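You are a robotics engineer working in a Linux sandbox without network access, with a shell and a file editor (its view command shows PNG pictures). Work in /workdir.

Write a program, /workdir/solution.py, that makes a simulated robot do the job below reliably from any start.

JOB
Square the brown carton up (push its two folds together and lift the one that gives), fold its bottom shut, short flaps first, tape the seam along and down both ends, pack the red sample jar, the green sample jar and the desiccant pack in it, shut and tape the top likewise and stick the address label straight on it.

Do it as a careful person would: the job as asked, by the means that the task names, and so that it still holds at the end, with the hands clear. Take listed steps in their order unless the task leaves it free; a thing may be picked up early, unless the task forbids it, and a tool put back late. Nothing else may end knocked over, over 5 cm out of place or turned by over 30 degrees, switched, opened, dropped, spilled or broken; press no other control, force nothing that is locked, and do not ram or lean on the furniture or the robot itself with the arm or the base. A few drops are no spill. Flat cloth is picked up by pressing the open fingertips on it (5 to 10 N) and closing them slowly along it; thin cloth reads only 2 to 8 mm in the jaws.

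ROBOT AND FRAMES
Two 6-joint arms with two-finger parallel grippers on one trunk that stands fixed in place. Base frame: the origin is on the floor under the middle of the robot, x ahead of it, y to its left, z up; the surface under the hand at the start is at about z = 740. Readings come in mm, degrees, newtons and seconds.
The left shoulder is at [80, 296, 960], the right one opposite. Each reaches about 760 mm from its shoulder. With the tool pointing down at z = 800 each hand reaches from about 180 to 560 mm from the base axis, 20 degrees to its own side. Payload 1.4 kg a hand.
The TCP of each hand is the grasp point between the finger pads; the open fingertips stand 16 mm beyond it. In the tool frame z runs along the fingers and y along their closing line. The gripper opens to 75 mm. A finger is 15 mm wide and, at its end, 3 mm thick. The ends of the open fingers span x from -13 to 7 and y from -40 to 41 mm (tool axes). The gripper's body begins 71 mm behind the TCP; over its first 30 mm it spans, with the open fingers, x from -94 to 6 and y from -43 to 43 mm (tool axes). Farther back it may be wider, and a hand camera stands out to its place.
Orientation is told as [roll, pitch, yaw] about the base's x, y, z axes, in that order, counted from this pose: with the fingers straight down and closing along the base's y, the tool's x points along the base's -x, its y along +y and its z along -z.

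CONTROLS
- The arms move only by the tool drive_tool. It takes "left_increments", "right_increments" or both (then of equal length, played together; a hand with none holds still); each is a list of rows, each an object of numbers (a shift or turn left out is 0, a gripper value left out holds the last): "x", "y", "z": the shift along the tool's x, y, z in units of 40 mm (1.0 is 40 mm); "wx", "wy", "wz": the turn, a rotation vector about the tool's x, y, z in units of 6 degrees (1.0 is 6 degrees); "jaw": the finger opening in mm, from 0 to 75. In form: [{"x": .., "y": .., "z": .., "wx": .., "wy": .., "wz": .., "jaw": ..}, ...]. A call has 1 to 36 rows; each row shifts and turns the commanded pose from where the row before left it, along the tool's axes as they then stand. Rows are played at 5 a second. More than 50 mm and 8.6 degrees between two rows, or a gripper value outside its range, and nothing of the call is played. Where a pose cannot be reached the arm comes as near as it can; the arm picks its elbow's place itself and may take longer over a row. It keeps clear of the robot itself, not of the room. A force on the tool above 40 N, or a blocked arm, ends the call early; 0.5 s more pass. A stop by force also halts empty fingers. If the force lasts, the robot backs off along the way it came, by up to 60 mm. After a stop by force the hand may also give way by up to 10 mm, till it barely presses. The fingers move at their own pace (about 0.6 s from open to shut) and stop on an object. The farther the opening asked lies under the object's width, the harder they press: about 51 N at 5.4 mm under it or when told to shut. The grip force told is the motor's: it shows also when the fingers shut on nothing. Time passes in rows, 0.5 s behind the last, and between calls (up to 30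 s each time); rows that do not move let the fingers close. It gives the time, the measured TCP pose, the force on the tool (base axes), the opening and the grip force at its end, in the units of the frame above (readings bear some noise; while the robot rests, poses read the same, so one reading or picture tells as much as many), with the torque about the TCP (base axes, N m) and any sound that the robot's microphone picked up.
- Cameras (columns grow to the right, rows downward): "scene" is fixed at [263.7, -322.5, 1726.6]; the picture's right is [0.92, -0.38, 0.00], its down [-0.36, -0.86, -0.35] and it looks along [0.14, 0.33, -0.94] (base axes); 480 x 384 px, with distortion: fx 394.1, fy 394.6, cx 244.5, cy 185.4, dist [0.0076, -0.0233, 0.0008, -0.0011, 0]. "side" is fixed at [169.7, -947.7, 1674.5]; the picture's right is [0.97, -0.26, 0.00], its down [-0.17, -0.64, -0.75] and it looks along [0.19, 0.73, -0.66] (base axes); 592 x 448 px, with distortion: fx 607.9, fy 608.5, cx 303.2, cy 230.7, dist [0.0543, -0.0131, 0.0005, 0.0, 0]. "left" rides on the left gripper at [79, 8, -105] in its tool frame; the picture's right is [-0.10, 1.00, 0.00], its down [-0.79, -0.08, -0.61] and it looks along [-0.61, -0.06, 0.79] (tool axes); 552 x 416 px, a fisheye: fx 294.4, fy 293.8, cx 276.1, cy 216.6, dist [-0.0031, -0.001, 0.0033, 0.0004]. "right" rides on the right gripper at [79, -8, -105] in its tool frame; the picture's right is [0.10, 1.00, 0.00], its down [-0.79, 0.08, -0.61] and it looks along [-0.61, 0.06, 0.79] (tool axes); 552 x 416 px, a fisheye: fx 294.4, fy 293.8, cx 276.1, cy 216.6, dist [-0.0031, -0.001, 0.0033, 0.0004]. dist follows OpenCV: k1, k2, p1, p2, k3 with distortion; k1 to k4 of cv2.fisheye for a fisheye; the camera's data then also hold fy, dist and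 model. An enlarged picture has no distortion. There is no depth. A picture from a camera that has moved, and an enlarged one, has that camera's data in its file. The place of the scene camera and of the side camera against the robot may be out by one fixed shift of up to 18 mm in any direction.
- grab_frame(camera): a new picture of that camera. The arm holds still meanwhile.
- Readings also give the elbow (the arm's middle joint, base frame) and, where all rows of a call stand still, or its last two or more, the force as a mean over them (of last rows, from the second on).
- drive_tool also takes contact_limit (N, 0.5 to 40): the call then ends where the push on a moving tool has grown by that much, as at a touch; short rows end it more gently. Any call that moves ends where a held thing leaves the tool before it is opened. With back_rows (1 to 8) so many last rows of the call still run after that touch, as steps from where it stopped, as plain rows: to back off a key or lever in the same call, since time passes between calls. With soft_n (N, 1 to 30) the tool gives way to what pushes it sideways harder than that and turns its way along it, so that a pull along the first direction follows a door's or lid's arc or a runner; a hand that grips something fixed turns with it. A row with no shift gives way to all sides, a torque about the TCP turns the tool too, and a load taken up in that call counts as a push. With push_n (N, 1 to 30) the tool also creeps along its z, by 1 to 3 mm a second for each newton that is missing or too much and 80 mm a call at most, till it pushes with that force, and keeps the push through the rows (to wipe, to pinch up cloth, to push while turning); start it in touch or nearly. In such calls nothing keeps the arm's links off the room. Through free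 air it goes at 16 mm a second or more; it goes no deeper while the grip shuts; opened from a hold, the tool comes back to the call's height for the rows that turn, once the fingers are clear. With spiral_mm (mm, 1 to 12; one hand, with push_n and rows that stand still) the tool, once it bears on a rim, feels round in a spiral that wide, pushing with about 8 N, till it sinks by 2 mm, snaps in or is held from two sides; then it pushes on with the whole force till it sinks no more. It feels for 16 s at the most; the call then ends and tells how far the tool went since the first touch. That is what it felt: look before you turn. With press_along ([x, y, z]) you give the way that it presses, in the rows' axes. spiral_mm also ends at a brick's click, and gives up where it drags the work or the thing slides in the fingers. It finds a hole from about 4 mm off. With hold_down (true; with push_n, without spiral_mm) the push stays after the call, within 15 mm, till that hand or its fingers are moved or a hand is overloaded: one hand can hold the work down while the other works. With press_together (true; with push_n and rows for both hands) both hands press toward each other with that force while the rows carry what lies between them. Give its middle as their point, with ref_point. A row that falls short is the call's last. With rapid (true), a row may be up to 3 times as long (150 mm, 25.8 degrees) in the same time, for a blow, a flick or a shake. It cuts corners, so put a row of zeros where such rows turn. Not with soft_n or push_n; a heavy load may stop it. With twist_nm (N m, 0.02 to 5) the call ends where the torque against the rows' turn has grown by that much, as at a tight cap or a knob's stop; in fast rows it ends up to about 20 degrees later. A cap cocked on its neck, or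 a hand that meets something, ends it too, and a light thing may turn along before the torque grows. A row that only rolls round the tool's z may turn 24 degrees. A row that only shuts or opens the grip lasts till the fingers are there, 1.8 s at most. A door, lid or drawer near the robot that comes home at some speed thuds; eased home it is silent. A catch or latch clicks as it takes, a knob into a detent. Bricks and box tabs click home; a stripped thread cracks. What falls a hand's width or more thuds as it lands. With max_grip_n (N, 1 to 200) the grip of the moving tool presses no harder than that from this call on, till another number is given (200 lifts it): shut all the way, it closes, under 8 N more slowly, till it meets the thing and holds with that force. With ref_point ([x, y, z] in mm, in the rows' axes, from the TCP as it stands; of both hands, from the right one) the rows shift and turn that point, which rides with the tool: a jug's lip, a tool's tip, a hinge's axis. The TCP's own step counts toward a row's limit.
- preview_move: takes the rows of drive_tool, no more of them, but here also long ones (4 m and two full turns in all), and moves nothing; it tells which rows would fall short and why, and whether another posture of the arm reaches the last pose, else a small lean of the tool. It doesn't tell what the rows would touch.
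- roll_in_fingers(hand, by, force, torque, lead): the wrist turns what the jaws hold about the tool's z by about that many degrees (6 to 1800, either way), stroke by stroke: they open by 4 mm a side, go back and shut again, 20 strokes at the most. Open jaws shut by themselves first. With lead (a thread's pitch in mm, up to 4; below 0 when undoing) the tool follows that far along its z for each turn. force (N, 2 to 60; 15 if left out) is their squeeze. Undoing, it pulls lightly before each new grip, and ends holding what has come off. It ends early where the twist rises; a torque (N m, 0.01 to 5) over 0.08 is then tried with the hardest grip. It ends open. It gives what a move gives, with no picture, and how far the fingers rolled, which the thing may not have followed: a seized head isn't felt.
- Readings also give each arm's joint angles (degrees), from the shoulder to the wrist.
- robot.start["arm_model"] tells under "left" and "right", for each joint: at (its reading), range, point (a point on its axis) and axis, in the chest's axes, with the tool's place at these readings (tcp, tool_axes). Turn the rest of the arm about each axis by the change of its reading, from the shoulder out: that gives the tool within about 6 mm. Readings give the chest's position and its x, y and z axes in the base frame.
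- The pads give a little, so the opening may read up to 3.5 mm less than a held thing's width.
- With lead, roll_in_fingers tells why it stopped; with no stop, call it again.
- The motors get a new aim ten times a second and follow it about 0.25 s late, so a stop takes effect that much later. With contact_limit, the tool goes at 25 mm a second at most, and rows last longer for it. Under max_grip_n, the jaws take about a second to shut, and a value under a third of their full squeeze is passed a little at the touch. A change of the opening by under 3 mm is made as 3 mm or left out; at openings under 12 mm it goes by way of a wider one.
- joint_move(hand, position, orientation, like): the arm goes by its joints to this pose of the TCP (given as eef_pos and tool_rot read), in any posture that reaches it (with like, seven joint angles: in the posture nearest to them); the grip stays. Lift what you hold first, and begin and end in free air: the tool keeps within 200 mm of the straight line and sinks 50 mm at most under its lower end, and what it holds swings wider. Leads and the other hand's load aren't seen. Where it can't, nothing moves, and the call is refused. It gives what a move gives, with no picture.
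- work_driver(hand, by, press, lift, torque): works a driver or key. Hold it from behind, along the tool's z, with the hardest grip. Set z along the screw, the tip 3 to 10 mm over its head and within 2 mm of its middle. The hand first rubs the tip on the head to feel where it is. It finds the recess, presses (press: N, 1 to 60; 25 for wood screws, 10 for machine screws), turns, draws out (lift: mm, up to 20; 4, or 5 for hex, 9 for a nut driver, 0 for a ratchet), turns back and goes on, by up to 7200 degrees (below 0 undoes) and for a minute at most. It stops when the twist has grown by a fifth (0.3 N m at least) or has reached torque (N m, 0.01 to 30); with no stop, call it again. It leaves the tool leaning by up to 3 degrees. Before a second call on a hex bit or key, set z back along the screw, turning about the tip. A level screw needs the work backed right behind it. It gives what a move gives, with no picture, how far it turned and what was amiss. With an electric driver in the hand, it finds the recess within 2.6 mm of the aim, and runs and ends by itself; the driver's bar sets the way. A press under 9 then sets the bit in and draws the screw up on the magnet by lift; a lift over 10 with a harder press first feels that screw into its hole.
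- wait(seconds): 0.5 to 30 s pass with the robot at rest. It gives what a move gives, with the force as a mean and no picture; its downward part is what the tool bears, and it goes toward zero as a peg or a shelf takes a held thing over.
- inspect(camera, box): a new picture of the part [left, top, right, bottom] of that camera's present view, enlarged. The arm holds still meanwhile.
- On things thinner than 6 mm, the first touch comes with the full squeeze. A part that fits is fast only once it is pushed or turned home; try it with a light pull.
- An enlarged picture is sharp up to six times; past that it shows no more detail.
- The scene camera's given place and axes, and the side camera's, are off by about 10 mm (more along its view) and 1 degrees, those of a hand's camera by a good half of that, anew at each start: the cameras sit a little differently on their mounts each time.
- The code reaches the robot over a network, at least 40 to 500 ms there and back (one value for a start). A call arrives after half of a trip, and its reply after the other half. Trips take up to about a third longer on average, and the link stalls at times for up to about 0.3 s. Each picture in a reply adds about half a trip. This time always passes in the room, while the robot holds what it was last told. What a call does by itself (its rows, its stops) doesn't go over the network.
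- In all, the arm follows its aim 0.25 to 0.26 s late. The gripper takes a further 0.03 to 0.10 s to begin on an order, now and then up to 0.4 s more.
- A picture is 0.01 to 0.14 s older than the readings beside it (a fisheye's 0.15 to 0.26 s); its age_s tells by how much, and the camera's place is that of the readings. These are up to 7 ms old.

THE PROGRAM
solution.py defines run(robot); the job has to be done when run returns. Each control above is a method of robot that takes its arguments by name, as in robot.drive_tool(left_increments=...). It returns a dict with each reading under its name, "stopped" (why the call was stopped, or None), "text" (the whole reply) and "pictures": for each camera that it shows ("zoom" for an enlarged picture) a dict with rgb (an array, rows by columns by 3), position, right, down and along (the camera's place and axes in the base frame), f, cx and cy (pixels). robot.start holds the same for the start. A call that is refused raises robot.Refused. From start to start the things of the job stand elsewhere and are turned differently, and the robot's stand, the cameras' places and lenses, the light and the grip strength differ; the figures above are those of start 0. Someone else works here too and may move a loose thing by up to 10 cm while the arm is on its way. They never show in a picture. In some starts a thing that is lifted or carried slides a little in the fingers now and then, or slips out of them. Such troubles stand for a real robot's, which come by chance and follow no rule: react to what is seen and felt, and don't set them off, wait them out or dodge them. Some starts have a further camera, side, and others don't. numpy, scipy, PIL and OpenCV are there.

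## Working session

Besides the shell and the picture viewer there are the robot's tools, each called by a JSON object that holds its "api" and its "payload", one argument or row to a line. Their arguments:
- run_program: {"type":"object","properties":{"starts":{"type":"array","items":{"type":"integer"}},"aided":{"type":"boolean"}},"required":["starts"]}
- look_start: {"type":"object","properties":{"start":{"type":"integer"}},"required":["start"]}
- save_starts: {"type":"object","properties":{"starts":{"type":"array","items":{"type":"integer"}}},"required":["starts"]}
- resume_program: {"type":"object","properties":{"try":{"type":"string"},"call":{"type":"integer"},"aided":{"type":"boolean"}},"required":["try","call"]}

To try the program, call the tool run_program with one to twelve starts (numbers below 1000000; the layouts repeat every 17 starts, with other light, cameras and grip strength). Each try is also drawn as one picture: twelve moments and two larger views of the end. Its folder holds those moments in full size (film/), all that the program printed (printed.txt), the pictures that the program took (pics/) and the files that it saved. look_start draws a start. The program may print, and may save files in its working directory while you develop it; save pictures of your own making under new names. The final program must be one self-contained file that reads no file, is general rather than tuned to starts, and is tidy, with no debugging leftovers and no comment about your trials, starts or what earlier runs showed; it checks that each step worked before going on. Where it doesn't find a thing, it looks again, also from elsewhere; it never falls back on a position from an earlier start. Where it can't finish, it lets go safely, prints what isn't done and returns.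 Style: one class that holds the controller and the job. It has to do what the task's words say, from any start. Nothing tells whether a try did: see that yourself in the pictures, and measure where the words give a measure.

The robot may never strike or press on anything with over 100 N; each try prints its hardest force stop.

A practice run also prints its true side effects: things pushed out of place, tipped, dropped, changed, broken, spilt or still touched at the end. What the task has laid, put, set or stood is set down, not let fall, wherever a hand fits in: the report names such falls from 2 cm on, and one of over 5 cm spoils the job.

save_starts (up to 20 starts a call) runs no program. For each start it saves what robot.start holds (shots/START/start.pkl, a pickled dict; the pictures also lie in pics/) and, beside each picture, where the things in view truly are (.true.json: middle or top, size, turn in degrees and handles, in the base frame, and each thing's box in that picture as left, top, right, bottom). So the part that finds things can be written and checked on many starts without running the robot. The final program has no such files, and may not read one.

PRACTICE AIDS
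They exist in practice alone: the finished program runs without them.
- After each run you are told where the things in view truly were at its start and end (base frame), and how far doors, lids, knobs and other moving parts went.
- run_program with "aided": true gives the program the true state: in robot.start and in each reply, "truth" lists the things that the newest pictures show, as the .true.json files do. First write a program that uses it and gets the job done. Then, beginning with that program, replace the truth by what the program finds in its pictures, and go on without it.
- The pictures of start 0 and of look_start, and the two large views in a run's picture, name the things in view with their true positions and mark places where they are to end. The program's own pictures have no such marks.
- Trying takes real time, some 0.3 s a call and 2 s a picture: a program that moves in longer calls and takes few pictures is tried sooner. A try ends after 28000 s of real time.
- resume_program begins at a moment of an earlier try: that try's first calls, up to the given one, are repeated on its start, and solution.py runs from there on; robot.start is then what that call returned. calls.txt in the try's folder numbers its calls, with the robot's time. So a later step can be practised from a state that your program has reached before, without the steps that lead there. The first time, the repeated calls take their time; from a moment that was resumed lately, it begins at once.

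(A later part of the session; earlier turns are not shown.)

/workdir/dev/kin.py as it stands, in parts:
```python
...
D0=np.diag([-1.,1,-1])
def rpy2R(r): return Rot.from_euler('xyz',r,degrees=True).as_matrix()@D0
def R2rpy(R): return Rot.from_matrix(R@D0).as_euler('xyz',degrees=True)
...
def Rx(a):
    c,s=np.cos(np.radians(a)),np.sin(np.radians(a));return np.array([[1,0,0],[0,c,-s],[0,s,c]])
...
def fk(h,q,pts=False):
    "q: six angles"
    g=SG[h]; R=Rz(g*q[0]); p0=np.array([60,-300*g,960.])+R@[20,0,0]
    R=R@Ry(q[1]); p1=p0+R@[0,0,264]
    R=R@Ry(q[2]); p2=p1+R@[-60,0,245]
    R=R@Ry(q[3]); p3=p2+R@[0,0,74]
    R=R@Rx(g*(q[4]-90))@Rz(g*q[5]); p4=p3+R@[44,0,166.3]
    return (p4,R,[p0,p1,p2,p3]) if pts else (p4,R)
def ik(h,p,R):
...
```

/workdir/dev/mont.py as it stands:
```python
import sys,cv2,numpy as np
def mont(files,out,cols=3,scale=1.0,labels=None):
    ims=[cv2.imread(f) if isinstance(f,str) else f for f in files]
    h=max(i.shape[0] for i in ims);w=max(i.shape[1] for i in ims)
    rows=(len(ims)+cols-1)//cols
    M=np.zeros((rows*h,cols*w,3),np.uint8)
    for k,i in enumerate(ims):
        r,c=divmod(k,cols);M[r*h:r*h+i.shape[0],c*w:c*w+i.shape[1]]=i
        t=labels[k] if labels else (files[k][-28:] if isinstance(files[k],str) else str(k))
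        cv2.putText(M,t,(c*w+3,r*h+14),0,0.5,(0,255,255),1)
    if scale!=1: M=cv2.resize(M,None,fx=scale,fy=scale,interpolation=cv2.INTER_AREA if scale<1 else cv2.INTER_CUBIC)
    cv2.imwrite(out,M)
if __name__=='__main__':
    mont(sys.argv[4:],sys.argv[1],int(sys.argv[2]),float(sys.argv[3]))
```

{"api": "run_program", "payload": {
  "starts": [0],
  "aided": true
}}

```text
start 0: the program ran to its end; ended at 47 s after 36 calls; force stops 0; side effects: none; picture: runs/005_start0/film.png
truly, at the start (base frame, mm): brown carton middle [412.0, -70.0, 742.0], turned -90.0 degrees; red sample jar middle [300.0, 237.0, 760.0], turned 121.0 degrees; brown carton inside top [367.0, -70.0, 823.0], turned -90.0 degrees; green sample jar middle [424.0, 189.0, 760.0], turned -6.0 degrees; desiccant pack middle [430.0, 304.0, 752.0], turned -174.0 degrees; address label middle [527.0, 190.0, 815.0], turned -90.0 degrees; brown carton left bottom flap middle [325.0, -35.0, 748.0], turned to 0.0 degrees (shut 90.0, open 0.0); brown carton front bottom flap middle [321.0, -70.0, 742.0], turned to 0.0 degrees (shut 90.0, open 0.0); brown carton left wall middle [412.0, -35.0, 748.0], turned to 2.0 degrees (shut 90.0, open 0.0); brown carton back bottom flap middle [321.0, -230.0, 751.0], turned to 0.0 degrees (shut 90.0, open 0.0); brown carton right bottom flap middle [324.0, -265.0, 745.0], turned to -0.0 degrees (shut 90.0, open 0.0); brown carton back wall middle [412.0, -230.0, 751.0], turned to 178.0 degrees (shut 90.0, open 0.0); brown carton left top flap middle [499.0, -35.0, 748.0], turned to 0.0 degrees (shut 90.0, open 0.0); brown carton front top flap middle [503.0, -70.0, 742.0], turned to 0.0 degrees (shut 90.0, open 0.0); brown carton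 right wall middle [412.0, -265.0, 745.0], turned to 2.0 degrees (shut 90.0, open 0.0); brown carton back top flap middle [503.0, -230.0, 751.0], turned to 0.0 degrees (shut 90.0, open 0.0)
truly, at the end (base frame, mm): brown carton middle [412.0, -70.0, 742.0], turned -90.0 degrees; red sample jar middle [300.0, 237.0, 760.0], turned 121.0 degrees; brown carton inside top [367.0, -70.0, 823.0], turned -90.0 degrees; green sample jar middle [424.0, 189.0, 760.0], turned -6.0 degrees; desiccant pack middle [430.0, 304.0, 752.0], turned -174.0 degrees; address label middle [527.0, 190.0, 815.0], turned -90.0 degrees; brown carton left wall middle [412.0, -35.0, 748.0], turned to 2.0 degrees (shut 90.0, open 0.0); brown carton left top flap middle [499.0, -35.0, 748.0], turned to 0.0 degrees (shut 90.0, open 0.0); brown carton left bottom flap middle [325.0, -35.0, 748.0], turned to 0.0 degrees (shut 90.0, open 0.0); brown carton front top flap middle [503.0, -70.0, 742.0], turned to 0.0 degrees (shut 90.0, open 0.0); brown carton front bottom flap middle [321.0, -70.0, 742.0], turned to 0.0 degrees (shut 90.0, open 0.0); label feeder middle [553.0, 190.0, 777.0], turned -90.0 degrees; brown carton back wall middle [412.0, -230.0, 751.0], turned to 178.0 degrees (shut 90.0, open 0.0); brown carton back top flap middle [503.0, -230.0, 751.0], turned to 0.0 degrees (shut 90.0, open 0.0); brown carton back bottom flap middle [321.0, -230.0, 751.0], turned to 0.0 degrees (shut 90.0, open 0.0); brown carton right wall middle [412.0, -265.0, 745.0], turned to 2.0 degrees (shut 90.0, open 0.0)
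truly, parts that move: brown carton left bottom flap turns from 90 (shut) to 0 (open) degrees: 0 at the start, 0 to 0 on the way, 0 at the end; brown carton front bottom flap turns from 90 (shut) to 0 (open) degrees: 0 at the start, 0 to 0 on the way, 0 at the end; brown carton left wall turns from 90 (shut) to 0 (open) degrees: 2 at the start, 2 to 2 on the way, 2 at the end; brown carton back bottom flap turns from 90 (shut) to 0 (open) degrees: 0 at the start, 0 to 0 on the way, 0 at the end; brown carton right bottom flap turns from 90 (shut) to 0 (open) degrees: -0 at the start, -0 to -0 on the way, -0 at the end; brown carton back wall turns from 90 (shut) to 0 (open) degrees: 178 at the start, 178 to 178 on the way, 178 at the end; brown carton left top flap turns from 90 (shut) to 0 (open) degrees: 0 at the start, 0 to 0 on the way, 0 at the end; brown carton front top flap turns from 90 (shut) to 0 (open) degrees: 0 at the start, 0 to 0 on the way, 0 at the end
```

```bash
cd /workdir; d=$(ls -d runs/*|tail -1); cat $d/log.txt; python3 dev/mont.py /tmp/a.png 3 1 $d/pics/*_zoom.png $(ls $d/pics/*right.png|tail -1); python3 dev/mont.py /tmp/b.png 4 0.75 $(ls $d/pics/*_side.png | tail -n +2)
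```

```text
(array([  36.9,   53.1,  134.1, -116.4,  125.4,   96.6]), np.float64(-28.4499678600815))
(array([  16.5,   58.7,  124.4, -119.5,   64. ,  104.5]), np.float64(-31.52551910845571))
(array([  24.3,   67. ,  121.1, -123.1,   71.1, -169.2]), np.float64(-51.19099689082094))
(array([  21.5,   46.9,  136.8, -119.1,   68.6,   12.1]), np.float64(-31.147326163076258))
 t=5.1 r p=[445.  -57.7 952.8] e=[-35.    2.3   2.8] er=[-7.5 17.  -4. ] F=[-1.7 -0.4  2. ] w=75.0 q=[ 26.7  22.1 149.4 -87.6  77.4   9.6] 
 t=9.0 r p=[446.2 -56.8 955.6] e=[-33.8   3.2   5.6] er=[-49.8 -22.4 -18.8] F=[-0.2  0.2 -2. ] w=0.0 q=[ 22.9  24.4 147.6 -87.8  73.8  40.5] 
 t=14.2 r p=[ 290.6 -385.6 1026.8] e=[-121.4  -10.6  261.8] er=[-49.9 -22.2 -18.5] F=[0.7 1.1 2.2] w=0.0 q=[ -7.6 -20.9 114.1  59.7 109.   -0.1] 
touch t=16.9 r p=[ 295.5 -408.3 1011.6] e=[-116.5  -33.3  276.6] er=[-49.9 -22.5 -18.6] F=[0.5 0.5 1.9] w=0.0 q=[-13.4 -20.  117.3  53.8 106.3  -5.4] 
 t=18.7 r p=[ 213.8 -306.6 1069.1] e=[-81.7 101.7  56.5] er=[-49.4 -21.6 -18.2] F=[-0.5 -1.3 -3. ] w=0.0 q=[ 21.  -28.4 106.5  87.6 118.8  29.3] 
 t=19.8 l p=[414.   75.9 771.9] e=[2.  0.9 6.9] er=[-0.  -0.9 -0.1] F=[1.2 0.9 1.5] w=0.0 q=[22.9 46.  92.  33.3 72.  24.1] 
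touch t=21.3 l p=[414.9  75.6 764.6] e=[0. 0. 0.] er=[0. 0. 0.] F=[-0.8  0.7  0.2] w=0.0 q=[22.9 46.9 92.  32.2 72.  24.1] stopped in row 4 (left hand): the force on the tool changed by as much as was asked; the commanded pose now lies on the row's line, as far along as the tool got
 t=22.1 l p=[415.   75.8 764.7] e=[ 0.1  0.2 -0.9] er=[-0.  -0.   0.1] F=[-0.6  0.2  1.1] w=0.0 q=[22.9 46.9 92.  32.2 72.  24.1] 
 t=24.0 l p=[412.7  52.1 769.3] e=[0.7 0.1 3.7] er=[-0.6 -0.4 -0.1] F=[-2.2  1.5  2.5] w=0.0 q=[25.8 47.2 90.3 32.2 72.2 26.9] 
 rw=2 lw=2 bw=178 lbf=0 rbf=? fbf=0 bbf=0 ltf=0 rtf=? ftf=0 btf=0 ([412.0, -70.0, 742.0], -90.0, 0)
 t=30.3 r p=[ 342.2 -283.  1077.9] e=[-69.8  62.   65.3] er=[-49.8 -21.7 -18.4] F=[-2.6 -0.5 -1.9] w=0.0 q=[ 16.1  -2.   86.   79.2 117.8  24. ] 
 rw=2 lw=2 bw=178 lbf=0 rbf=? fbf=0 bbf=0 ltf=0 rtf=? ftf=0 btf=0 ([412.0, -70.0, 742.0], -90.0, 0)
 t=31.7 r p=[ 338.4 -259.7 1092. ] e=[-73.6  82.9  51.6] er=[-49.  -21.5 -18.1] F=[-3.  -2.7 -5.4] w=0.0 q=[ 20.5   0.6  79.6  85.2 118.2  28.8] 
 t=31.7 l p=[412.8  51.8 769.3] e=[ 0.8 -0.2  3.7] er=[-0.6 -0.4 -0.2] F=[-1.9  1.6  0.6] w=0.0 q=[25.8 47.3 90.2 32.2 72.2 26.9] 
10 rw=2 lw=2 bw=178 lbf=0 rbf=? fbf=0 bbf=0 ltf=0 rtf=? ftf=0 btf=0 ([412.0, -70.0, 742.0], -90.0, 0)
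 t=33.0 r p=[ 338.5 -246.7 1096.3] e=[-73.5  76.9   3.7] er=[-48.9 -21.7 -18.3] F=[-1.7 -2.  -2.5] w=0.0 q=[ 23.1   2.2  76.8  87.4 118.8  31.6] 
 t=33.0 l p=[412.9  51.8 769.3] e=[ 0.9 -0.2  3.7] er=[-0.6 -0.4 -0.2] F=[-2.3  2.2  1.4] w=0.0 q=[25.8 47.3 90.2 32.2 72.2 26.9] 
30 rw=2 lw=2 bw=178 lbf=0 rbf=? fbf=0 bbf=0 ltf=0 rtf=? ftf=0 btf=0 ([412.0, -70.0, 742.0], -90.0, 0)
 t=34.3 r p=[ 341.6 -237.7 1093.7] e=[-70.4  27.3 -57.5] er=[-48.7 -21.9 -18.4] F=[-1.7 -1.5 -2.2] w=0.0 q=[ 24.5   3.4  76.2  87.3 119.1  33.1] 
 t=34.3 l p=[412.9  51.7 769.3] e=[ 0.9 -0.3  3.7] er=[-0.6 -0.4 -0.2] F=[-2.3  0.9  0.5] w=0.0 q=[25.8 47.3 90.2 32.2 72.2 26.9] 
60 rw=2 lw=2 bw=178 lbf=0 rbf=? fbf=0 bbf=0 ltf=0 rtf=? ftf=0 btf=0 ([412.0, -70.0, 742.0], -90.0, 0)
 t=37.0 r p=[ 367.  -173.9 1054.4] e=[ -45.    11.1 -118.2] er=[-49.  -21.4 -18. ] F=[-4.4 -3.2 -4.9] w=0.0 q=[ 32.5  14.4  72.5  85.2 120.5  42.2] 
 t=37.0 l p=[412.9  51.6 769.2] e=[ 0.9 -0.4  3.6] er=[-0.6 -0.4 -0.2] F=[-1.9  1.7  1.6] w=0.0 q=[25.8 47.3 90.2 32.2 72.2 26.9] 
90 rw=2 lw=2 bw=178 lbf=0 rbf=? fbf=0 bbf=0 ltf=0 rtf=? ftf=0 btf=0 ([412.0, -70.0, 742.0], -90.0, 0)
 t=39.6 r p=[ 405.2 -140.2  989.7] e=[  -6.8  -35.2 -161.5] er=[-48.7 -21.8 -18.1] F=[-0.4 -1.6 -0.1] w=0.0 q=[ 33.8  23.4  75.3  73.6 120.8  43.5] 
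 t=39.6 l p=[412.9  51.6 769.2] e=[ 0.9 -0.4  3.6] er=[-0.6 -0.4 -0.2] F=[-2.6  1.4  0.2] w=0.0 q=[25.8 47.3 90.2 32.2 72.2 26.9] 
120 rw=2 lw=2 bw=178 lbf=0 rbf=? fbf=0 bbf=0 ltf=0 rtf=? ftf=0 btf=0 ([412.0, -70.0, 742.0], -90.0, 0)
 rw=2 lw=2 bw=178 lbf=0 rbf=? fbf=0 bbf=0 ltf=0 rtf=? ftf=0 btf=0 ([412.0, -70.0, 742.0], -90.0, 0)
 rw=2 lw=2 bw=178 lbf=0 rbf=? fbf=0 bbf=0 ltf=0 rtf=? ftf=0 btf=0 ([412.0, -70.0, 742.0], -90.0, 0)
```

View /tmp/a.png

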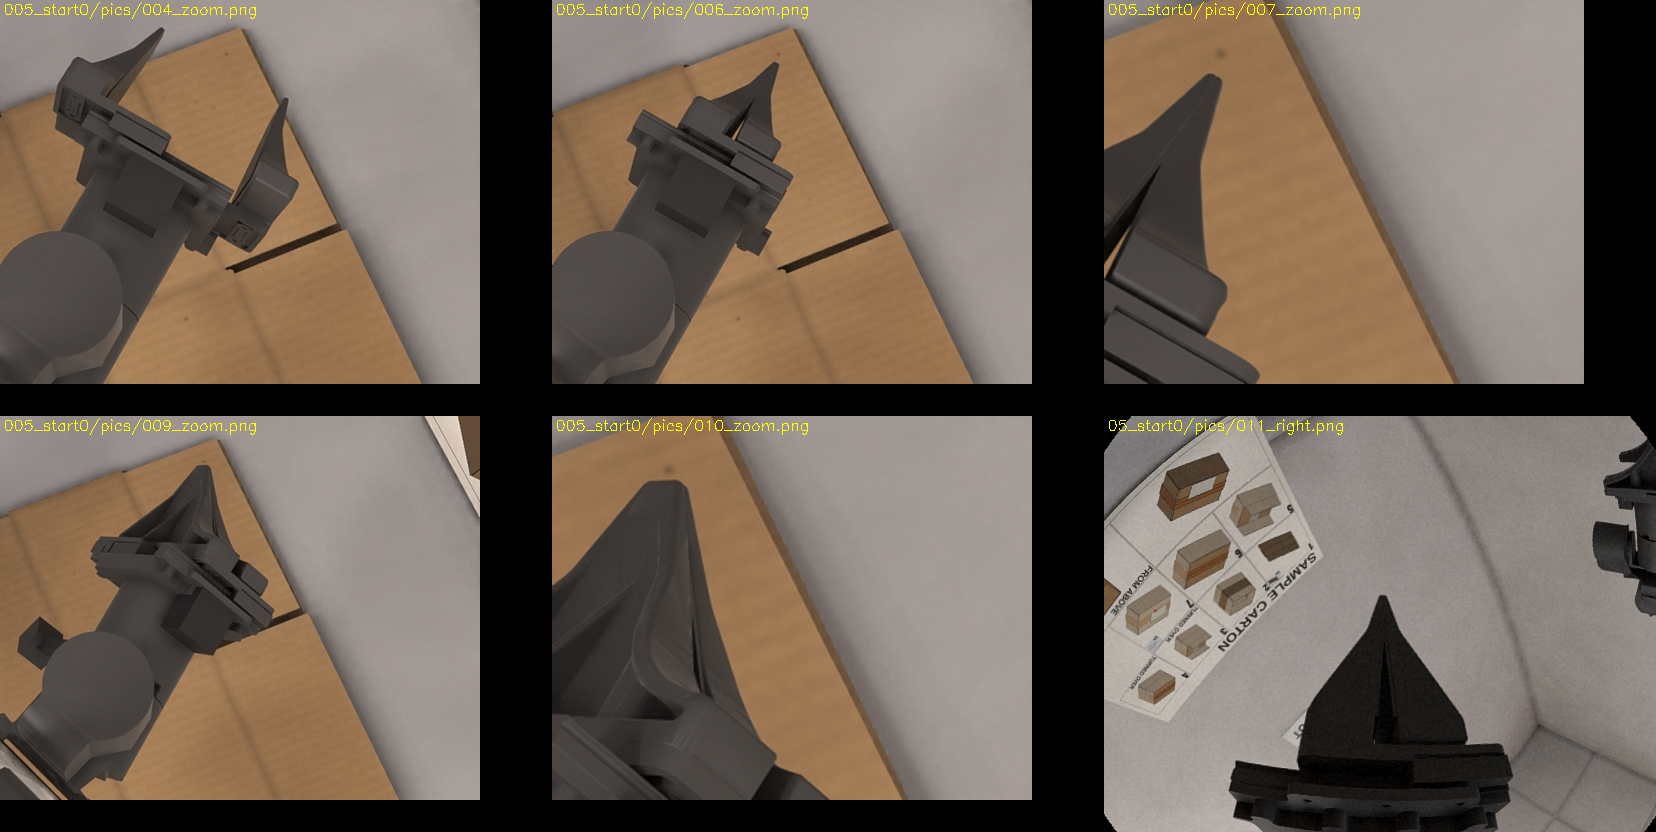

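View /tmp/b.png

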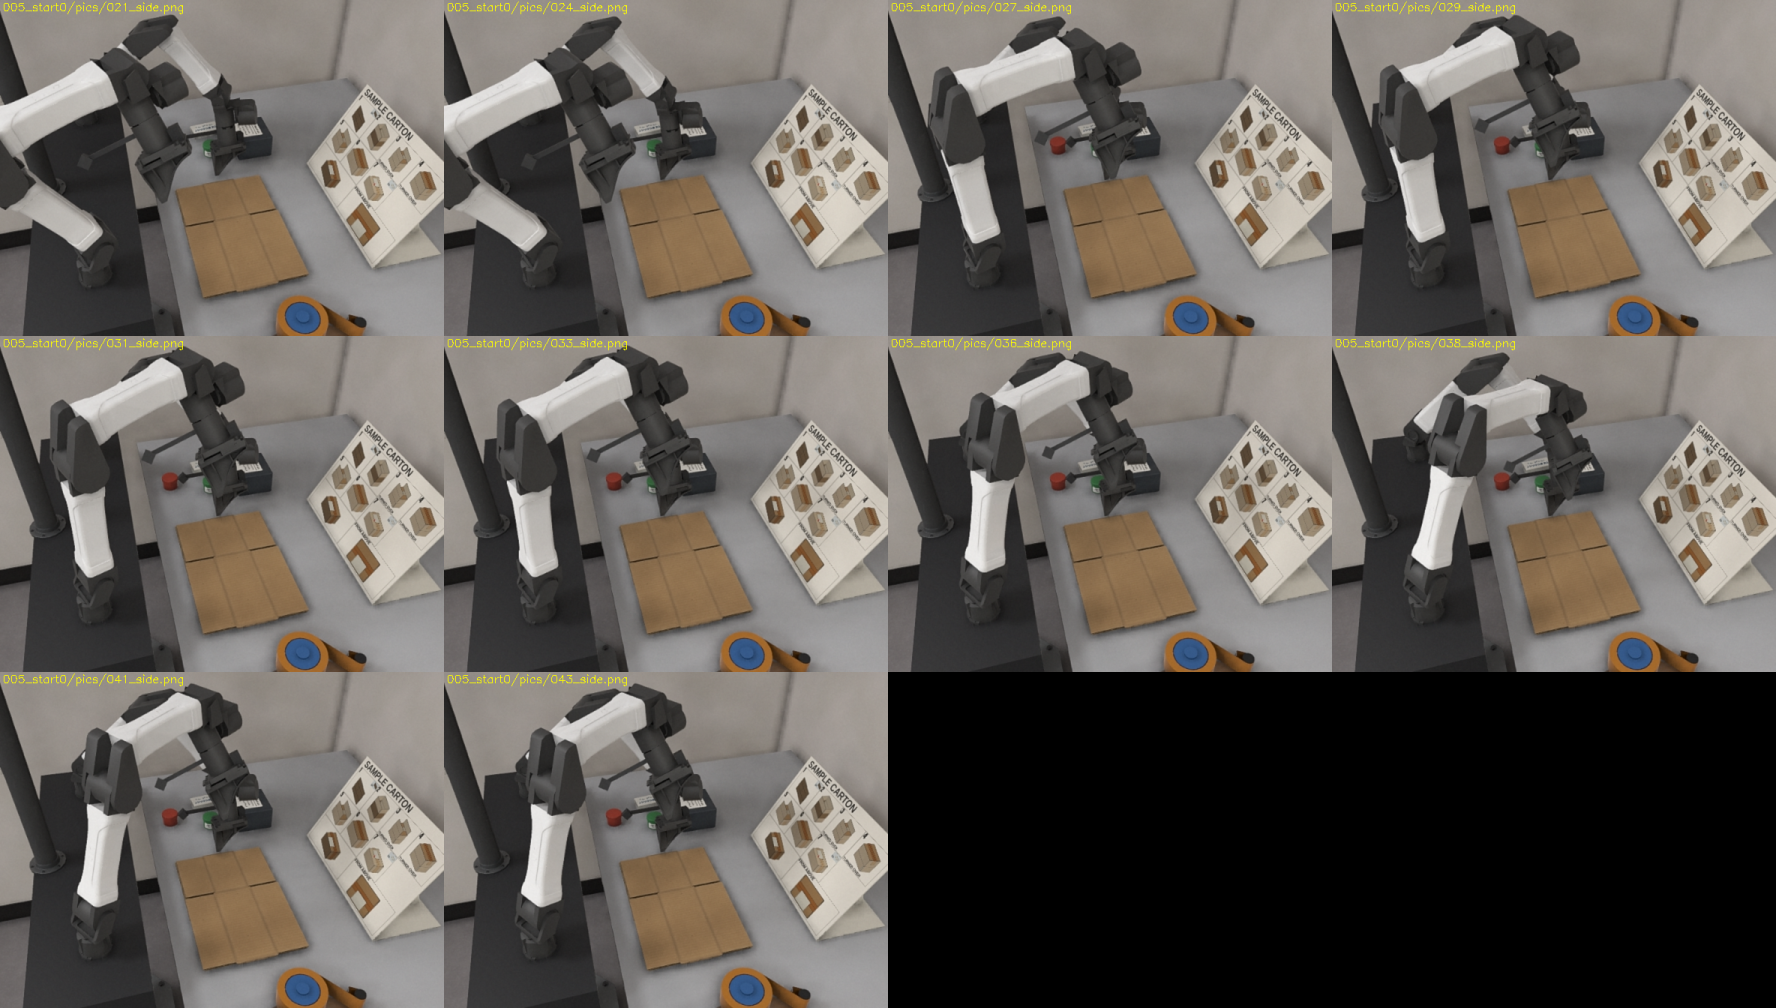

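```bash
cd /workdir; cat > dev/vis.py <<'E'
import numpy as np, cv2, json
from rig import project
def load(f):
    c=json.load(open(f[:-4]+'.json'))
    for k in('position','right','down','along'): c[k]=np.array(c[k])
    c['rgb']=cv2.imread(f)[:,:,::-1].copy(); return c
def rays(c,uv):
    uv=np.atleast_2d(np.array(uv,float))
    K=np.array([[c['f'],0,c['cx']],[0,c.get('fy',c['f']),c['cy']],[0,0,1]])
    if c.get('model')=='fisheye':
        m=(uv-K[:2,2])/[K[0,0],K[1,1]]; td=np.maximum(np.hypot(*m.T),1e-9); t=td.copy(); k=c['dist']
        for _ in range(5): t=td/(1+k[0]*t**2+k[1]*t**4+k[2]*t**6+k[3]*t**8)
        X=np.c_[m*(np.sin(t)/td)[:,None],np.cos(t)]
    else:
        X=np.c_[cv2.undistortPoints(uv.reshape(-1,1,2),K,np.array(c.get('dist',[0.]*5),float)).reshape(-1,2),np.ones(len(uv))]
    X=X@np.array([c['right'],c['down'],c['along']]); return X/np.linalg.norm(X,axis=1)[:,None]
def hit(c,uv,p0,n=(0,0,1)):
    if np.isscalar(p0): p0=np.array([0,0,p0])
    d=rays(c,uv); n=np.array(n,float); return c['position']+d*(((p0-c['position'])@n)/(d@n))[:,None]
E
cd dev; python3 - <<'E'
from vis import *
from kin import *
np.set_printoptions(precision=0,suppress=True)
p=np.array([448.9,149.3,949.2]);R=Rx(-80)@D0
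print(R.round(2))
c=load('../runs/004_start2/pics/035_zoom.png')
o=np.array([1184,450])
# lower finger inner face
pts=np.array([[1356,731],[1358,745],[1486,678],[1420,757],[1480,776],[1520,797],[1555,828],[1538,773]])-o
P=(hit(c,pts,p-37.5*R[:,1]*np.sign(R[2,1]),R[:,1])-p)@R; print(P-P[:2].mean(0)+[-3,0,16])
c=load('../runs/004_start2/pics/034_zoom.png');o=np.array([592,450])
pts=np.array([[912,755],[930,745],[938,668],[958,600],[988,560],[978,535],[880,700]])-o
P=(hit(c,pts,p-37.5*R[:,1]*np.sign(R[2,1]),R[:,1])-p)@R; print(P-P[:2].mean(0)+[-3,0,16])
# closed profile
p=np.array([445,-57.7,952.8]);R=fk('right',[26.7,22.1,149.4,-87.6,77.4,9.6])[1]
c=load('../runs/005_start0/pics/006_zoom.png');o=np.array([552,0])
pts=np.array([[776,63],[770,100],[780,148],[745,88],[695,100],[792,176],[642,111],[762,254],[628,155],[735,250],[650,195]])-o
P=(hit(c,pts,p-R[:,0]*np.array(25),R[:,0])-p)@R; print(P-P[0]+[0,0,16])
c=load('../runs/005_start0/pics/004_zoom.png')
pts=np.array([[161,29],[286,98],[130,52],[285,145],[297,182],[250,250],[72,58],[55,105]])
P=(hit(c,pts,p-R[:,0]*np.array(25),R[:,0])-p)@R; print(P-P[:2].mean(0)+[0,0,16])
E
cd ..; cat > dev/rig.py <<'E'
import numpy as np, cv2, time, pickle, builtins
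from kin import *
np.set_printoptions(precision=1,suppress=True,linewidth=200)
H=('left','right')
def log(*a):
    with open('log.txt','a') as f: builtins.print(*a,file=f)
def A(*a): return np.array(a,float)
def frame(z,y=None,x=None):
    z=np.asarray(z,float);z=z/np.linalg.norm(z)
    if y is not None:
        y=np.asarray(y,float);y=y-z*(y@z);y/=np.linalg.norm(y);x=np.cross(y,z)
    else:
        x=np.asarray(x,float);x=x-z*(x@z);x/=np.linalg.norm(x);y=np.cross(z,x)
    return np.c_[x,y,z]
def ang(A,B): return np.degrees(Rot.from_matrix(A.T@B).magnitude())
def lerp(a,b,t): return a[0]+(b[0]-a[0])*t, a[1]@Rot.from_rotvec(Rot.from_matrix(a[1].T@b[1]).as_rotvec()*t).as_matrix()
class Rig:
    def __init__(s,robot,cmd=None):
        s.robot=robot; s.r=robot.start; s.cmd={h:s.pose(h) for h in H}; s.truth=robot.start.get('truth'); s.cams=dict(robot.start.get('pictures',{}))
    def pose(s,h): return np.array(s.r[h+'_eef_pos'],float),rpy2R(s.r[h+'_tool_rot'])
    def force(s,h): return np.array(s.r.get(h+'_mean force',s.r[h+'_ft_force']),float)
    def take(s,r):
        if 'left_eef_pos' in r: s.r=r
        if r.get('truth'): s.truth=r['truth']
        return r
    def st(s,h,tag=''):
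        p,R=s.pose(h);c=s.cmd[h]
        log(f"{tag} t={s.r['time_s']} {h[0]} p={p} e={p-c[0]} er={np.degrees(Rot.from_matrix(R@c[1].T).as_rotvec())} F={s.force(h)} w={s.r[h+'_grip_width']} {(s.r['stopped'] or '')[:70]}")
    def play(s,paths,jaw=None,**kw):
        "paths: hand -> list of poses"
        n=len(next(iter(paths.values())))
        for h,P in paths.items():
            for p,R in P:
                q,m=ik(h,p,R)
                if m<0.5: log('UNREACHABLE',h,p,R2rpy(R),q); raise RuntimeError('unreachable')
        for i in range(0,n,36):
            args={}
            for h,P in paths.items():
                a=s.cmd[h];rows=[]
                for b in P[i:i+36]:
                    row=dict(zip(('x','y','z','wx','wy','wz'),map(float,[*(a[1].T@(b[0]-a[0])/40),*(np.degrees(Rot.from_matrix(a[1].T@b[1]).as_rotvec())/6)])))
                    j=jaw.get(h) if isinstance(jaw,dict) else jaw
                    if j is not None: row['jaw']=float(j)
                    rows.append(row);a=b
                args[h+'_increments']=rows
            r=s.take(s.robot.drive_tool(**args,**kw))
            if r['stopped']:
                log('STOP',r['stopped'])
                for h in paths: s.cmd[h]=s.pose(h)
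                return r
            for h,P in paths.items(): s.cmd[h]=P[i:i+36][-1]
        return r
    def move(s,step=30,turn=7,hold=0,jaw=None,**kw):
        "left/right: a pose or a list of poses"
        tg={h:kw.pop(h) for h in H if h in kw}
        tg={h:(t if isinstance(t,list) else [t]) for h,t in tg.items()}
        paths={h:[] for h in tg}; cur=dict(s.cmd)
        for k in range(len(next(iter(tg.values())))):
            w={h:(cur[h][0] if t[k][0] is None else np.array(t[k][0],float),cur[h][1] if t[k][1] is None else t[k][1]) for h,t in tg.items()}
            n=max(int(np.ceil(max(np.linalg.norm(t[0]-cur[h][0])/step-1e-6,ang(t[1],cur[h][1])/turn-1e-6,1))) for h,t in w.items())
            for h in w: paths[h]+=[lerp(cur[h],w[h],(i+1)/n) for i in range(n)]; cur[h]=w[h]
        for h in tg: paths[h]+=[cur[h]]*hold
        return s.play(paths,jaw,**kw)
    def rel(s,h,d,**kw): return s.move(**{h:(s.cmd[h][0]+d,None)},**kw)
    def jaw(s,h,w,n=3,**kw):
        return s.take(s.robot.drive_tool(**{h+'_increments':[{'jaw':float(w)}]*n},**kw))
    def jmove(s,h,p,R):
        q,m=ik(h,p,R)
        if m<.5: log('UNREACHABLE',h,p,q); raise RuntimeError('unreachable')
        r=s.take(s.robot.joint_move(hand=h,position=[float(v) for v in p],orientation=[float(v) for v in R2rpy(R)],like=[float(v) for v in (q[0],q[1],0,*q[2:])]))
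        s.cmd[h]=(np.array(p,float),R); return r
    def pic(s,cam):
        s.cams[cam]=s.take(s.robot.grab_frame(camera=cam))['pictures'][cam]; return s.cams[cam]
    def zoomat(s,cam,P,half):
        P=np.array(P,float)
        c=s.cams.get(cam) if cam not in H else None
        c=c or s.pic(cam)
        u=project(c,np.array([P],float))[0]; hh,ww=c['rgb'].shape[:2]
        d=half*c['f']/np.linalg.norm(P-c['position'])
        b=[max(0,u[0]-d),max(0,u[1]-d*.8),min(ww,u[0]+d),min(hh,u[1]+d*.8)]
        return s.take(s.robot.inspect(camera=cam,box=[int(v) for v in b]))['pictures']['zoom']
def project(c,P):
    X=(P-c['position'])@np.c_[c['right'],c['down'],c['along']]
    K=np.array([[c['f'],0,c['cx']],[0,c.get('fy',c['f']),c['cy']],[0,0,1]])
    if c.get('model')=='fisheye':
        r=np.hypot(X[:,0],X[:,1]);t=np.arctan2(r,X[:,2]);k=c['dist']
        t=t*(1+k[0]*t**2+k[1]*t**4+k[2]*t**6+k[3]*t**8)
        return X[:,:2]*(t/np.maximum(r,1e-9))[:,None]*[K[0,0],K[1,1]]+K[:2,2]
    return cv2.projectPoints(X.reshape(-1,1,3),np.zeros(3),np.zeros(3),K,np.array(c.get('dist',[0.]*5),float))[0].reshape(-1,2)
def T(g,name):
    for t in g.truth or []:
        if t['name']==name or t['name']=='brown carton '+name: return t
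def angs(g,tag=''):
    o=[]
    for n in('right wall','left wall','back wall','left bottom flap','right bottom flap','front bottom flap','back bottom flap','left top flap','right top flap','front top flap','back top flap'):
        t=T(g,n)
        if t: o.append(''.join(w[0] for w in n.split())+'='+str(int(t['now'])))
    c=T(g,'brown carton')
    log(tag,' '.join(o),(c['centre'],c['yaw'],c['tilt']) if c else None)
E
cat > solution.py <<'E'
import sys; sys.path.insert(0,'/workdir/dev')
from rig import *
def run(robot):
    g=Rig(robot)
    RL=Rx(-20)@D0; RR=Rx(30)@D0
    g.move(right=([412,-375,820],RR),left=([412,75,820],RL),jaw=0)
    r=robot.preview_move(right_increments=[{'x':0}]); log(r)
    for z in (765,760,755,750,745,740):
        g.move(right=([412,-375,z],None),left=([412,75,z],None),hold=2); g.st('left',z); g.st('right',z)
    zl=g.pose('left')[0][2]+1; zr=g.pose('right')[0][2]+1
    g.move(left=([412,52,zl-2],None),right=([412,-360,zr-2],None),step=5); g.st('left'); angs(g)
    g.move(right=([412,-343,zr-2],None),step=5); g.st('right'); g.pic('side'); angs(g)
    for a in (10,30,60,90,120):
        g.move(right=([412,-185-158*np.cos(np.radians(a)),zr+158*np.sin(np.radians(a))],None),step=10); g.st('right'); g.pic('side'); angs(g,a)
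    g.rel('right',[0,-120,60],step=10); g.pic('side'); angs(g)
    g.take(robot.wait(seconds=3)); angs(g)
E
```

```text
[[-1.  0.  0.]
 [ 0.  0. -1.]
 [ 0. -1. -0.]]
[[   1.   -0.   14.]
 [  -7.    0.   18.]
 [  -1.    0.  -63.]
 [ -31.    0.   -6.]
 [ -57.    0.  -27.]
 [ -79.    0.  -38.]
 [-105.    0.  -43.]
 [ -70.   -0.  -54.]]
[[  2.   0.  15.]
 [ -8.   0.  17.]
 [-37.   0. -14.]
 [-68.   0. -37.]
 [-94.   0. -45.]
 [-98.   0. -59.]
 [ -3.  -0. -18.]]
[[  0.   0.  16.]
 [ -0.  -6.  -3.]
 [  0. -22. -23.]
 [  0.   8.  -4.]
 [ -0.  28. -22.]
 [  0. -35. -33.]
 [  0.  49. -41.]
 [ -0. -39. -77.]
 [ -0.  44. -64.]
 [  0. -26. -81.]
 [ -0.  25. -77.]]
[[ -0.  37.  16.]
 [  0. -37.  16.]
 [ -0.  46.  -2.]
 [  0. -48.  -7.]
 [  0. -62. -21.]
 [  0. -57. -65.]
 [ -0.  70. -20.]
 [ -0.  66. -46.]]
```

{"api": "run_program", "payload": {
  "starts": [0],
  "aided": true
}}

```text
start 0: the program ran to its end; ended at 34 s after 24 calls; force stops 0; side effects: parcel left is still touched; parcel right is still touched; picture: runs/006_start0/film.png
truly, at the start (base frame, mm): brown carton middle [412.0, -70.0, 742.0], turned -90.0 degrees; red sample jar middle [300.0, 237.0, 760.0], turned 121.0 degrees; brown carton inside top [367.0, -70.0, 823.0], turned -90.0 degrees; green sample jar middle [424.0, 189.0, 760.0], turned -6.0 degrees; desiccant pack middle [430.0, 304.0, 752.0], turned -174.0 degrees; address label middle [527.0, 190.0, 815.0], turned -90.0 degrees; brown carton left bottom flap middle [325.0, -35.0, 748.0], turned to 0.0 degrees (shut 90.0, open 0.0); brown carton front bottom flap middle [321.0, -70.0, 742.0], turned to 0.0 degrees (shut 90.0, open 0.0); brown carton left wall middle [412.0, -35.0, 748.0], turned to 2.0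 degrees (shut 90.0, open 0.0); brown carton back bottom flap middle [321.0, -230.0, 751.0], turned to 0.0 degrees (shut 90.0, open 0.0); brown carton right bottom flap middle [324.0, -265.0, 745.0], turned to -0.0 degrees (shut 90.0, open 0.0); brown carton back wall middle [412.0, -230.0, 751.0], turned to 178.0 degrees (shut 90.0, open 0.0); brown carton left top flap middle [499.0, -35.0, 748.0], turned to 0.0 degrees (shut 90.0, open 0.0); brown carton front top flap middle [503.0, -70.0, 742.0], turned to 0.0 degrees (shut 90.0, open 0.0); brown carton right wall middle [412.0, -265.0, 745.0], turned to 2.0 degrees (shut 90.0, open 0.0); brown carton back top flap middle [503.0, -230.0, 751.0], turned to 0.0 degrees (shut 90.0, open 0.0)
truly, at the end (base frame, mm): brown carton middle [405.0, -4.0, 797.0], turned -89.0 degrees; red sample jar middle [300.0, 237.0, 760.0], turned 121.0 degrees; brown carton inside top [360.0, 35.0, 868.0], turned -89.0 degrees; green sample jar middle [424.0, 189.0, 760.0], turned -6.0 degrees; desiccant pack middle [430.0, 304.0, 752.0], turned -174.0 degrees; address label middle [526.0, 194.0, 815.0], turned -93.0 degrees; brown carton left wall middle [405.0, 30.0, 786.0], turned to 2.0 degrees (shut 90.0, open 0.0); brown carton right wall middle [408.0, -173.0, 893.0], turned to 2.0 degrees (shut 90.0, open 0.0); brown carton left top flap middle [492.0, 31.0, 786.0], turned to 0.2 degrees (shut 90.0, open 0.0); brown carton left bottom flap middle [318.0, 29.0, 786.0], turned to 0.0 degrees (shut 90.0, open 0.0); brown carton back wall middle [407.0, -139.0, 882.0], turned to 178.0 degrees (shut 90.0, open 0.0); brown carton right bottom flap middle [320.0, -174.0, 893.0], turned to -0.0 degrees (shut 90.0, open 0.0);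 brown carton front top flap middle [497.0, -2.0, 797.0], turned to -0.0 degrees (shut 90.0, open 0.0); brown carton front bottom flap middle [314.0, -5.0, 797.0], turned to -0.0 degrees (shut 90.0, open 0.0); brown carton back top flap middle [498.0, -138.0, 882.0], turned to 0.0 degrees (shut 90.0, open 0.0); brown carton back bottom flap middle [316.0, -140.0, 882.0], turned to 0.0 degrees (shut 90.0, open 0.0)
truly, parts that move: brown carton left bottom flap turns from 90 (shut) to 0 (open) degrees: 0 at the start, 0 to 0 on the way, 0 at the end; brown carton front bottom flap turns from 90 (shut) to 0 (open) degrees: 0 at the start, 0 to 0 on the way, -0 at the end; brown carton left wall turns from 90 (shut) to 0 (open) degrees: 2 at the start, 2 to 2 on the way, 2 at the end; brown carton back bottom flap turns from 90 (shut) to 0 (open) degrees: 0 at the start, 0 to 0 on the way, 0 at the end; brown carton right bottom flap turns from 90 (shut) to 0 (open) degrees: -0 at the start, -0 to -0 on the way, -0 at the end; brown carton back wall turns from 90 (shut) to 0 (open) degrees: 178 at the start, 178 to 178 on the way, 178 at the end; brown carton left top flap turns from 90 (shut) to 0 (open) degrees: 0 at the start, 0 to 0.2 on the way, 0.2 at the end; brown carton front top flap turns from 90 (shut) to 0 (open) degrees: 0 at the start, 0 to 0 on the way, -0 at the end
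```

```bash
cd /workdir; d=$(ls -d runs/*|tail -1); cut -c1-600 $d/log.txt; python3 dev/mont.py /tmp/b.png 4 0.7 $(ls $d/pics/*_side.png | tail -n +2)
```

```text
{'stopped': None, 'text': 'every row is in reach', 'every row is in reach': '', 'truth': [{'name': 'brown carton', 'centre': [412.0, -70.0, 742.0], 'size': [230.0, 101.0, 4.0], 'yaw': -90.0, 'tilt': 0, 'foot_top_z': [740.0, 743.0]}, {'name': 'red sample jar', 'centre': [300.0, 237.0, 760.0], 'size': [50.0, 50.0, 40.0], 'yaw': 121.0, 'tilt': 0, 'foot_top_z': [740.0, 780.0]}, {'name': 'brown carton inside', 'top': [367.0, -70.0, 823.0], 'size': [218.0, 148.0], 'yaw': -90.0}, {'name': 'green sample jar', 'centre': [424.0, 189.0, 760.0], 'size': [50.0, 50.0, 40.0], 'yaw': -6.0, 'tilt': 0, 'foot_to
765 t=4.8 l p=[415.4  75.1 771. ] e=[3.4 0.1 6. ] er=[-0.  -0.7 -0.2] F=[ 0.7 -0.1  1.2] w=0.0 
765 t=4.8 r p=[ 414.2 -377.7  769.9] e=[ 2.2 -2.7  4.9] er=[-1.1 -0.5  0.2] F=[-1.3  0.4  1.2] w=0.0 
760 t=6.1 l p=[416.2  74.7 765.4] e=[ 4.2 -0.3  5.4] er=[-0.  -0.7 -0.2] F=[0.  0.1 1.6] w=0.0 
760 t=6.1 r p=[ 413.8 -377.6  764.3] e=[ 1.8 -2.6  4.3] er=[-1.1 -0.4  0.2] F=[ 0.1 -0.2  1.4] w=0.0 
755 t=7.3 l p=[416.   74.6 764.3] e=[ 4.  -0.4  9.3] er=[-0.  -0.8 -0.2] F=[-0.6  0.8  5.3] w=0.0 
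755 t=7.3 r p=[ 414.6 -377.5  759.3] e=[ 2.6 -2.5  4.3] er=[-1.1 -0.5  0.2] F=[-0.4  0.1  1.1] w=0.0 
750 t=8.6 l p=[416.   74.6 764. ] e=[ 4.  -0.4 14. ] er=[-0.  -0.8 -0.2] F=[-1.7  1.1  6.4] w=0.0 
750 t=8.6 r p=[ 414.3 -377.2  755.3] e=[ 2.3 -2.2  5.3] er=[-1.1 -0.6  0.3] F=[-0.  -0.4  3. ] w=0.0 
745 t=9.8 l p=[416.5  74.5 764.1] e=[ 4.5 -0.5 19.1] er=[-0.  -0.8 -0.1] F=[-3.5  1.9  9.2] w=0.0 
745 t=9.8 r p=[ 414.4 -377.2  754.8] e=[ 2.4 -2.2  9.8] er=[-1.1 -0.6  0.3] F=[-2.5  0.9  4.4] w=0.0 
740 t=11.1 l p=[416.7  74.5 763.6] e=[ 4.7 -0.5 23.6] er=[ 0.1 -0.9 -0.1] F=[-4.5  1.8 11. ] w=0.0 
740 t=11.1 r p=[ 414.9 -375.4  754.9] e=[ 2.9 -0.4 14.9] er=[-0.3 -0.5  0.1] F=[-5.3  2.7  6.9] w=0.0 
 t=13.1 l p=[414.4  54.3 765. ] e=[2.4 2.3 2.4] er=[ 0.3 -0.9 -0.2] F=[0.5 0.2 0.2] w=0.0 
 rw=2 lw=2 bw=178 lbf=0 rbf=0 ltf=0 rtf=0 ftf=0 btf=0 ([412.0, -70.0, 742.0], -90.0, 0)
 t=14.6 r p=[ 415.6 -353.4  755.4] e=[  3.6 -10.4   1.5] er=[-1.4 -0.9 -0.3] F=[ 2.6 -5.2  2.1] w=0.0 
 lw=2 bw=178 lbf=0 rbf=0 fbf=0 bbf=0 ltf=0 ftf=0 btf=0 ([412.0, -68.0, 742.0], -90.0, 0)
 t=16.1 r p=[ 413.8 -349.8  775.3] e=[ 1.8 -9.2 -8. ] er=[-1.4 -0.5  0.1] F=[ 2.  -3.7 -2.8] w=0.0 
10 lw=2 bw=178 lbf=0 rbf=0 fbf=0 bbf=0 ltf=0 ftf=0 btf=0 ([410.0, -65.0, 747.0], -90.0, 3)
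 t=18.1 r p=[ 415.2 -338.9  826.3] e=[  3.2 -17.1  -8.6] er=[-3.  -1.3  0.1] F=[ 0.2 -6.2 -1.7] w=0.0 
30 rw=2 lw=2 bw=178 lbf=0 rbf=0 fbf=0 ltf=0 ftf=0 btf=0 ([410.0, -60.0, 762.0], -90.0, 10)
 t=20.8 r p=[ 420.5 -304.7  885.9] e=[  8.5 -40.7  -6.8] er=[-7.7 -2.8 -0.6] F=[  1.4 -11.1   2. ] w=0.0 
60 rw=2 lw=2 bw=178 lbf=0 rbf=0 fbf=0 bbf=0 ltf=0 ftf=0 btf=0 ([409.0, -43.0, 779.0], -88.0, 19)
 t=23.5 r p=[ 424.7 -260.1  906. ] e=[ 12.7 -75.1  -7.9] er=[-15.4  -3.9  -1.4] F=[  2.9 -19.4   6.6] w=0.0 
90 rw=2 lw=2 bw=178 lbf=0 rbf=0 fbf=0 ltf=0 rtf=0 ftf=0 btf=0 ([408.0, -11.0, 785.0], -87.0, 22)
 t=26.1 r p=[ 436.4 -229.6  886.6] e=[  24.4 -123.6   -6.1] er=[-25.7  -6.4  -3.4] F=[  1.8 -27.2   9.6] w=0.0 
120 rw=2 lw=2 bw=178 lbf=0 rbf=0 fbf=0 ltf=0 rtf=0 ftf=0 btf=0 ([407.0, 15.0, 779.0], -84.0, 19)
 rw=2 lw=2 bw=178 lbf=0 rbf=0 fbf=0 bbf=0 ltf=0 ftf=0 btf=0 ([405.0, -3.0, 797.0], -89.0, 29)
 rw=2 lw=2 bw=178 lbf=0 rbf=0 fbf=0 bbf=0 ltf=0 ftf=0 btf=0 ([405.0, -4.0, 797.0], -89.0, 29)
```

View /tmp/b.png

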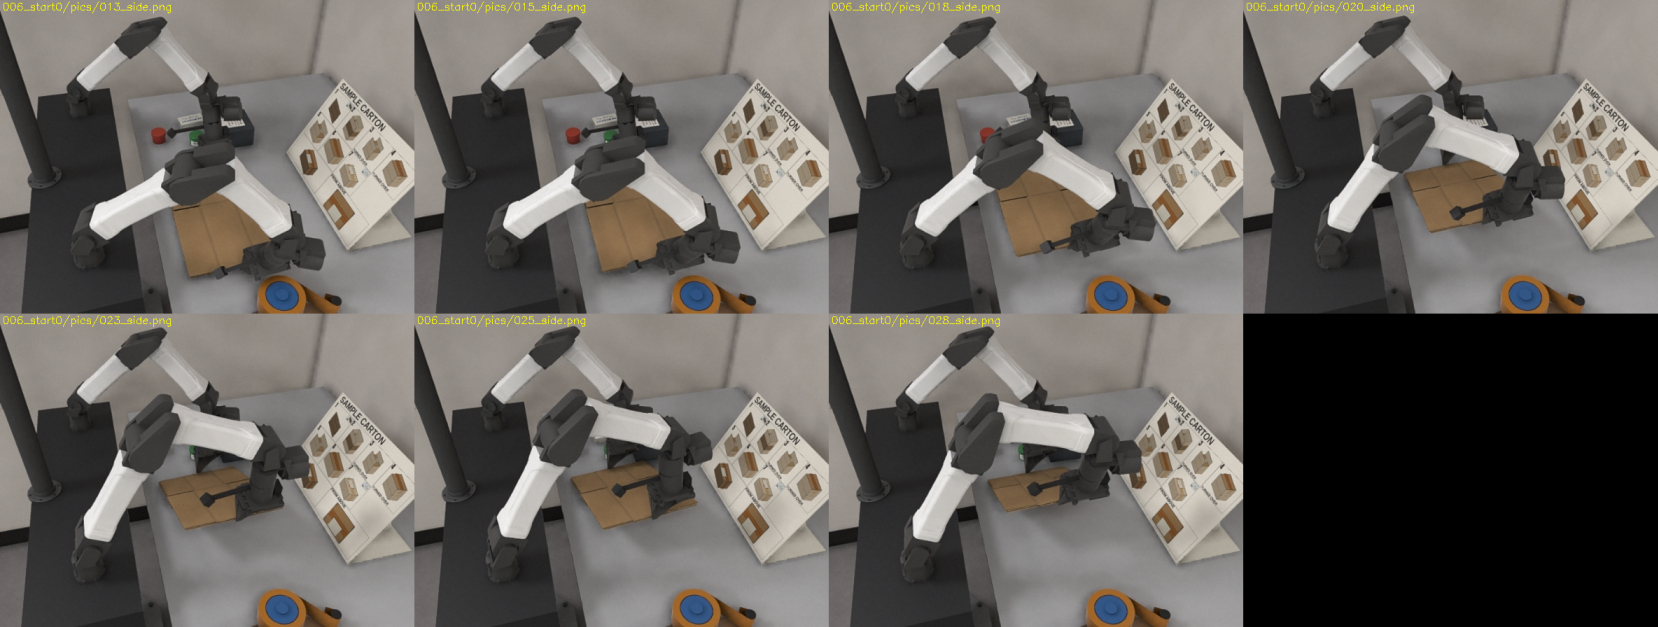

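```bash
cd /workdir
cat >> dev/kin.py <<'E'
def jac(h,q):
    p,R=fk(h,q);J=np.zeros((6,6))
    for i in range(6):
        d=np.array(q,float);d[i]+=1e-3;p2,R2=fk(h,d)
        J[:3,i]=(p2-p)/1000/np.radians(1e-3);J[3:,i]=Rot.from_matrix(R2@R.T).as_rotvec()/np.radians(1e-3)
    return J
E
cd dev; python3 - <<'E'
from rig import *
np.set_printoptions(precision=2)
for h,R0,p,e,er,F in [('right',Rx(30)@D0,[436.4,-229.6,886.6],[24.4,-123.6,-6.1],[-25.7,-6.4,-3.4],[1.8,-27.2,9.6]),('right',Rx(30)@D0,[424.7,-260.1,906],[12.7,-75.1,-7.9],[-15.4,-3.9,-1.4],[2.9,-19.4,6.6]),
  ('left',Rx(-20)@D0,[416.7,74.5,763.6],[4.7,-.5,23.6],[.1,-.9,-.1],[-4.5,1.8,11])]:
    p=A(*p);qc=ik(h,p-e,R0)[0];q=ik(h,p,Rot.from_rotvec(np.radians(er)).as_matrix()@R0)[0]
    tau=jac(h,q)[:3].T@F;print(q-qc,tau,tau/np.radians(q-qc))
E
```

```text
[-7.53 -2.49 -0.85  4.61 25.67 -7.98] [-10.36  -3.33  -1.62   0.61   4.34  -1.16] [ 78.86  76.47 108.83   7.57   9.69   8.32]
[-4.97 -1.14 -0.97  0.59 15.31 -4.8 ] [-7.19 -2.44 -2.32 -0.54  2.85 -0.75] [ 82.9  122.65 137.13 -52.46  10.66   8.99]
[-0.02 -2.96 -1.01  3.24  0.42 -0.19] [ 0.37 -3.41 -0.4   1.17 -0.81  0.09] [-1212.38    66.03    22.95    20.7   -109.9    -27.47]
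```

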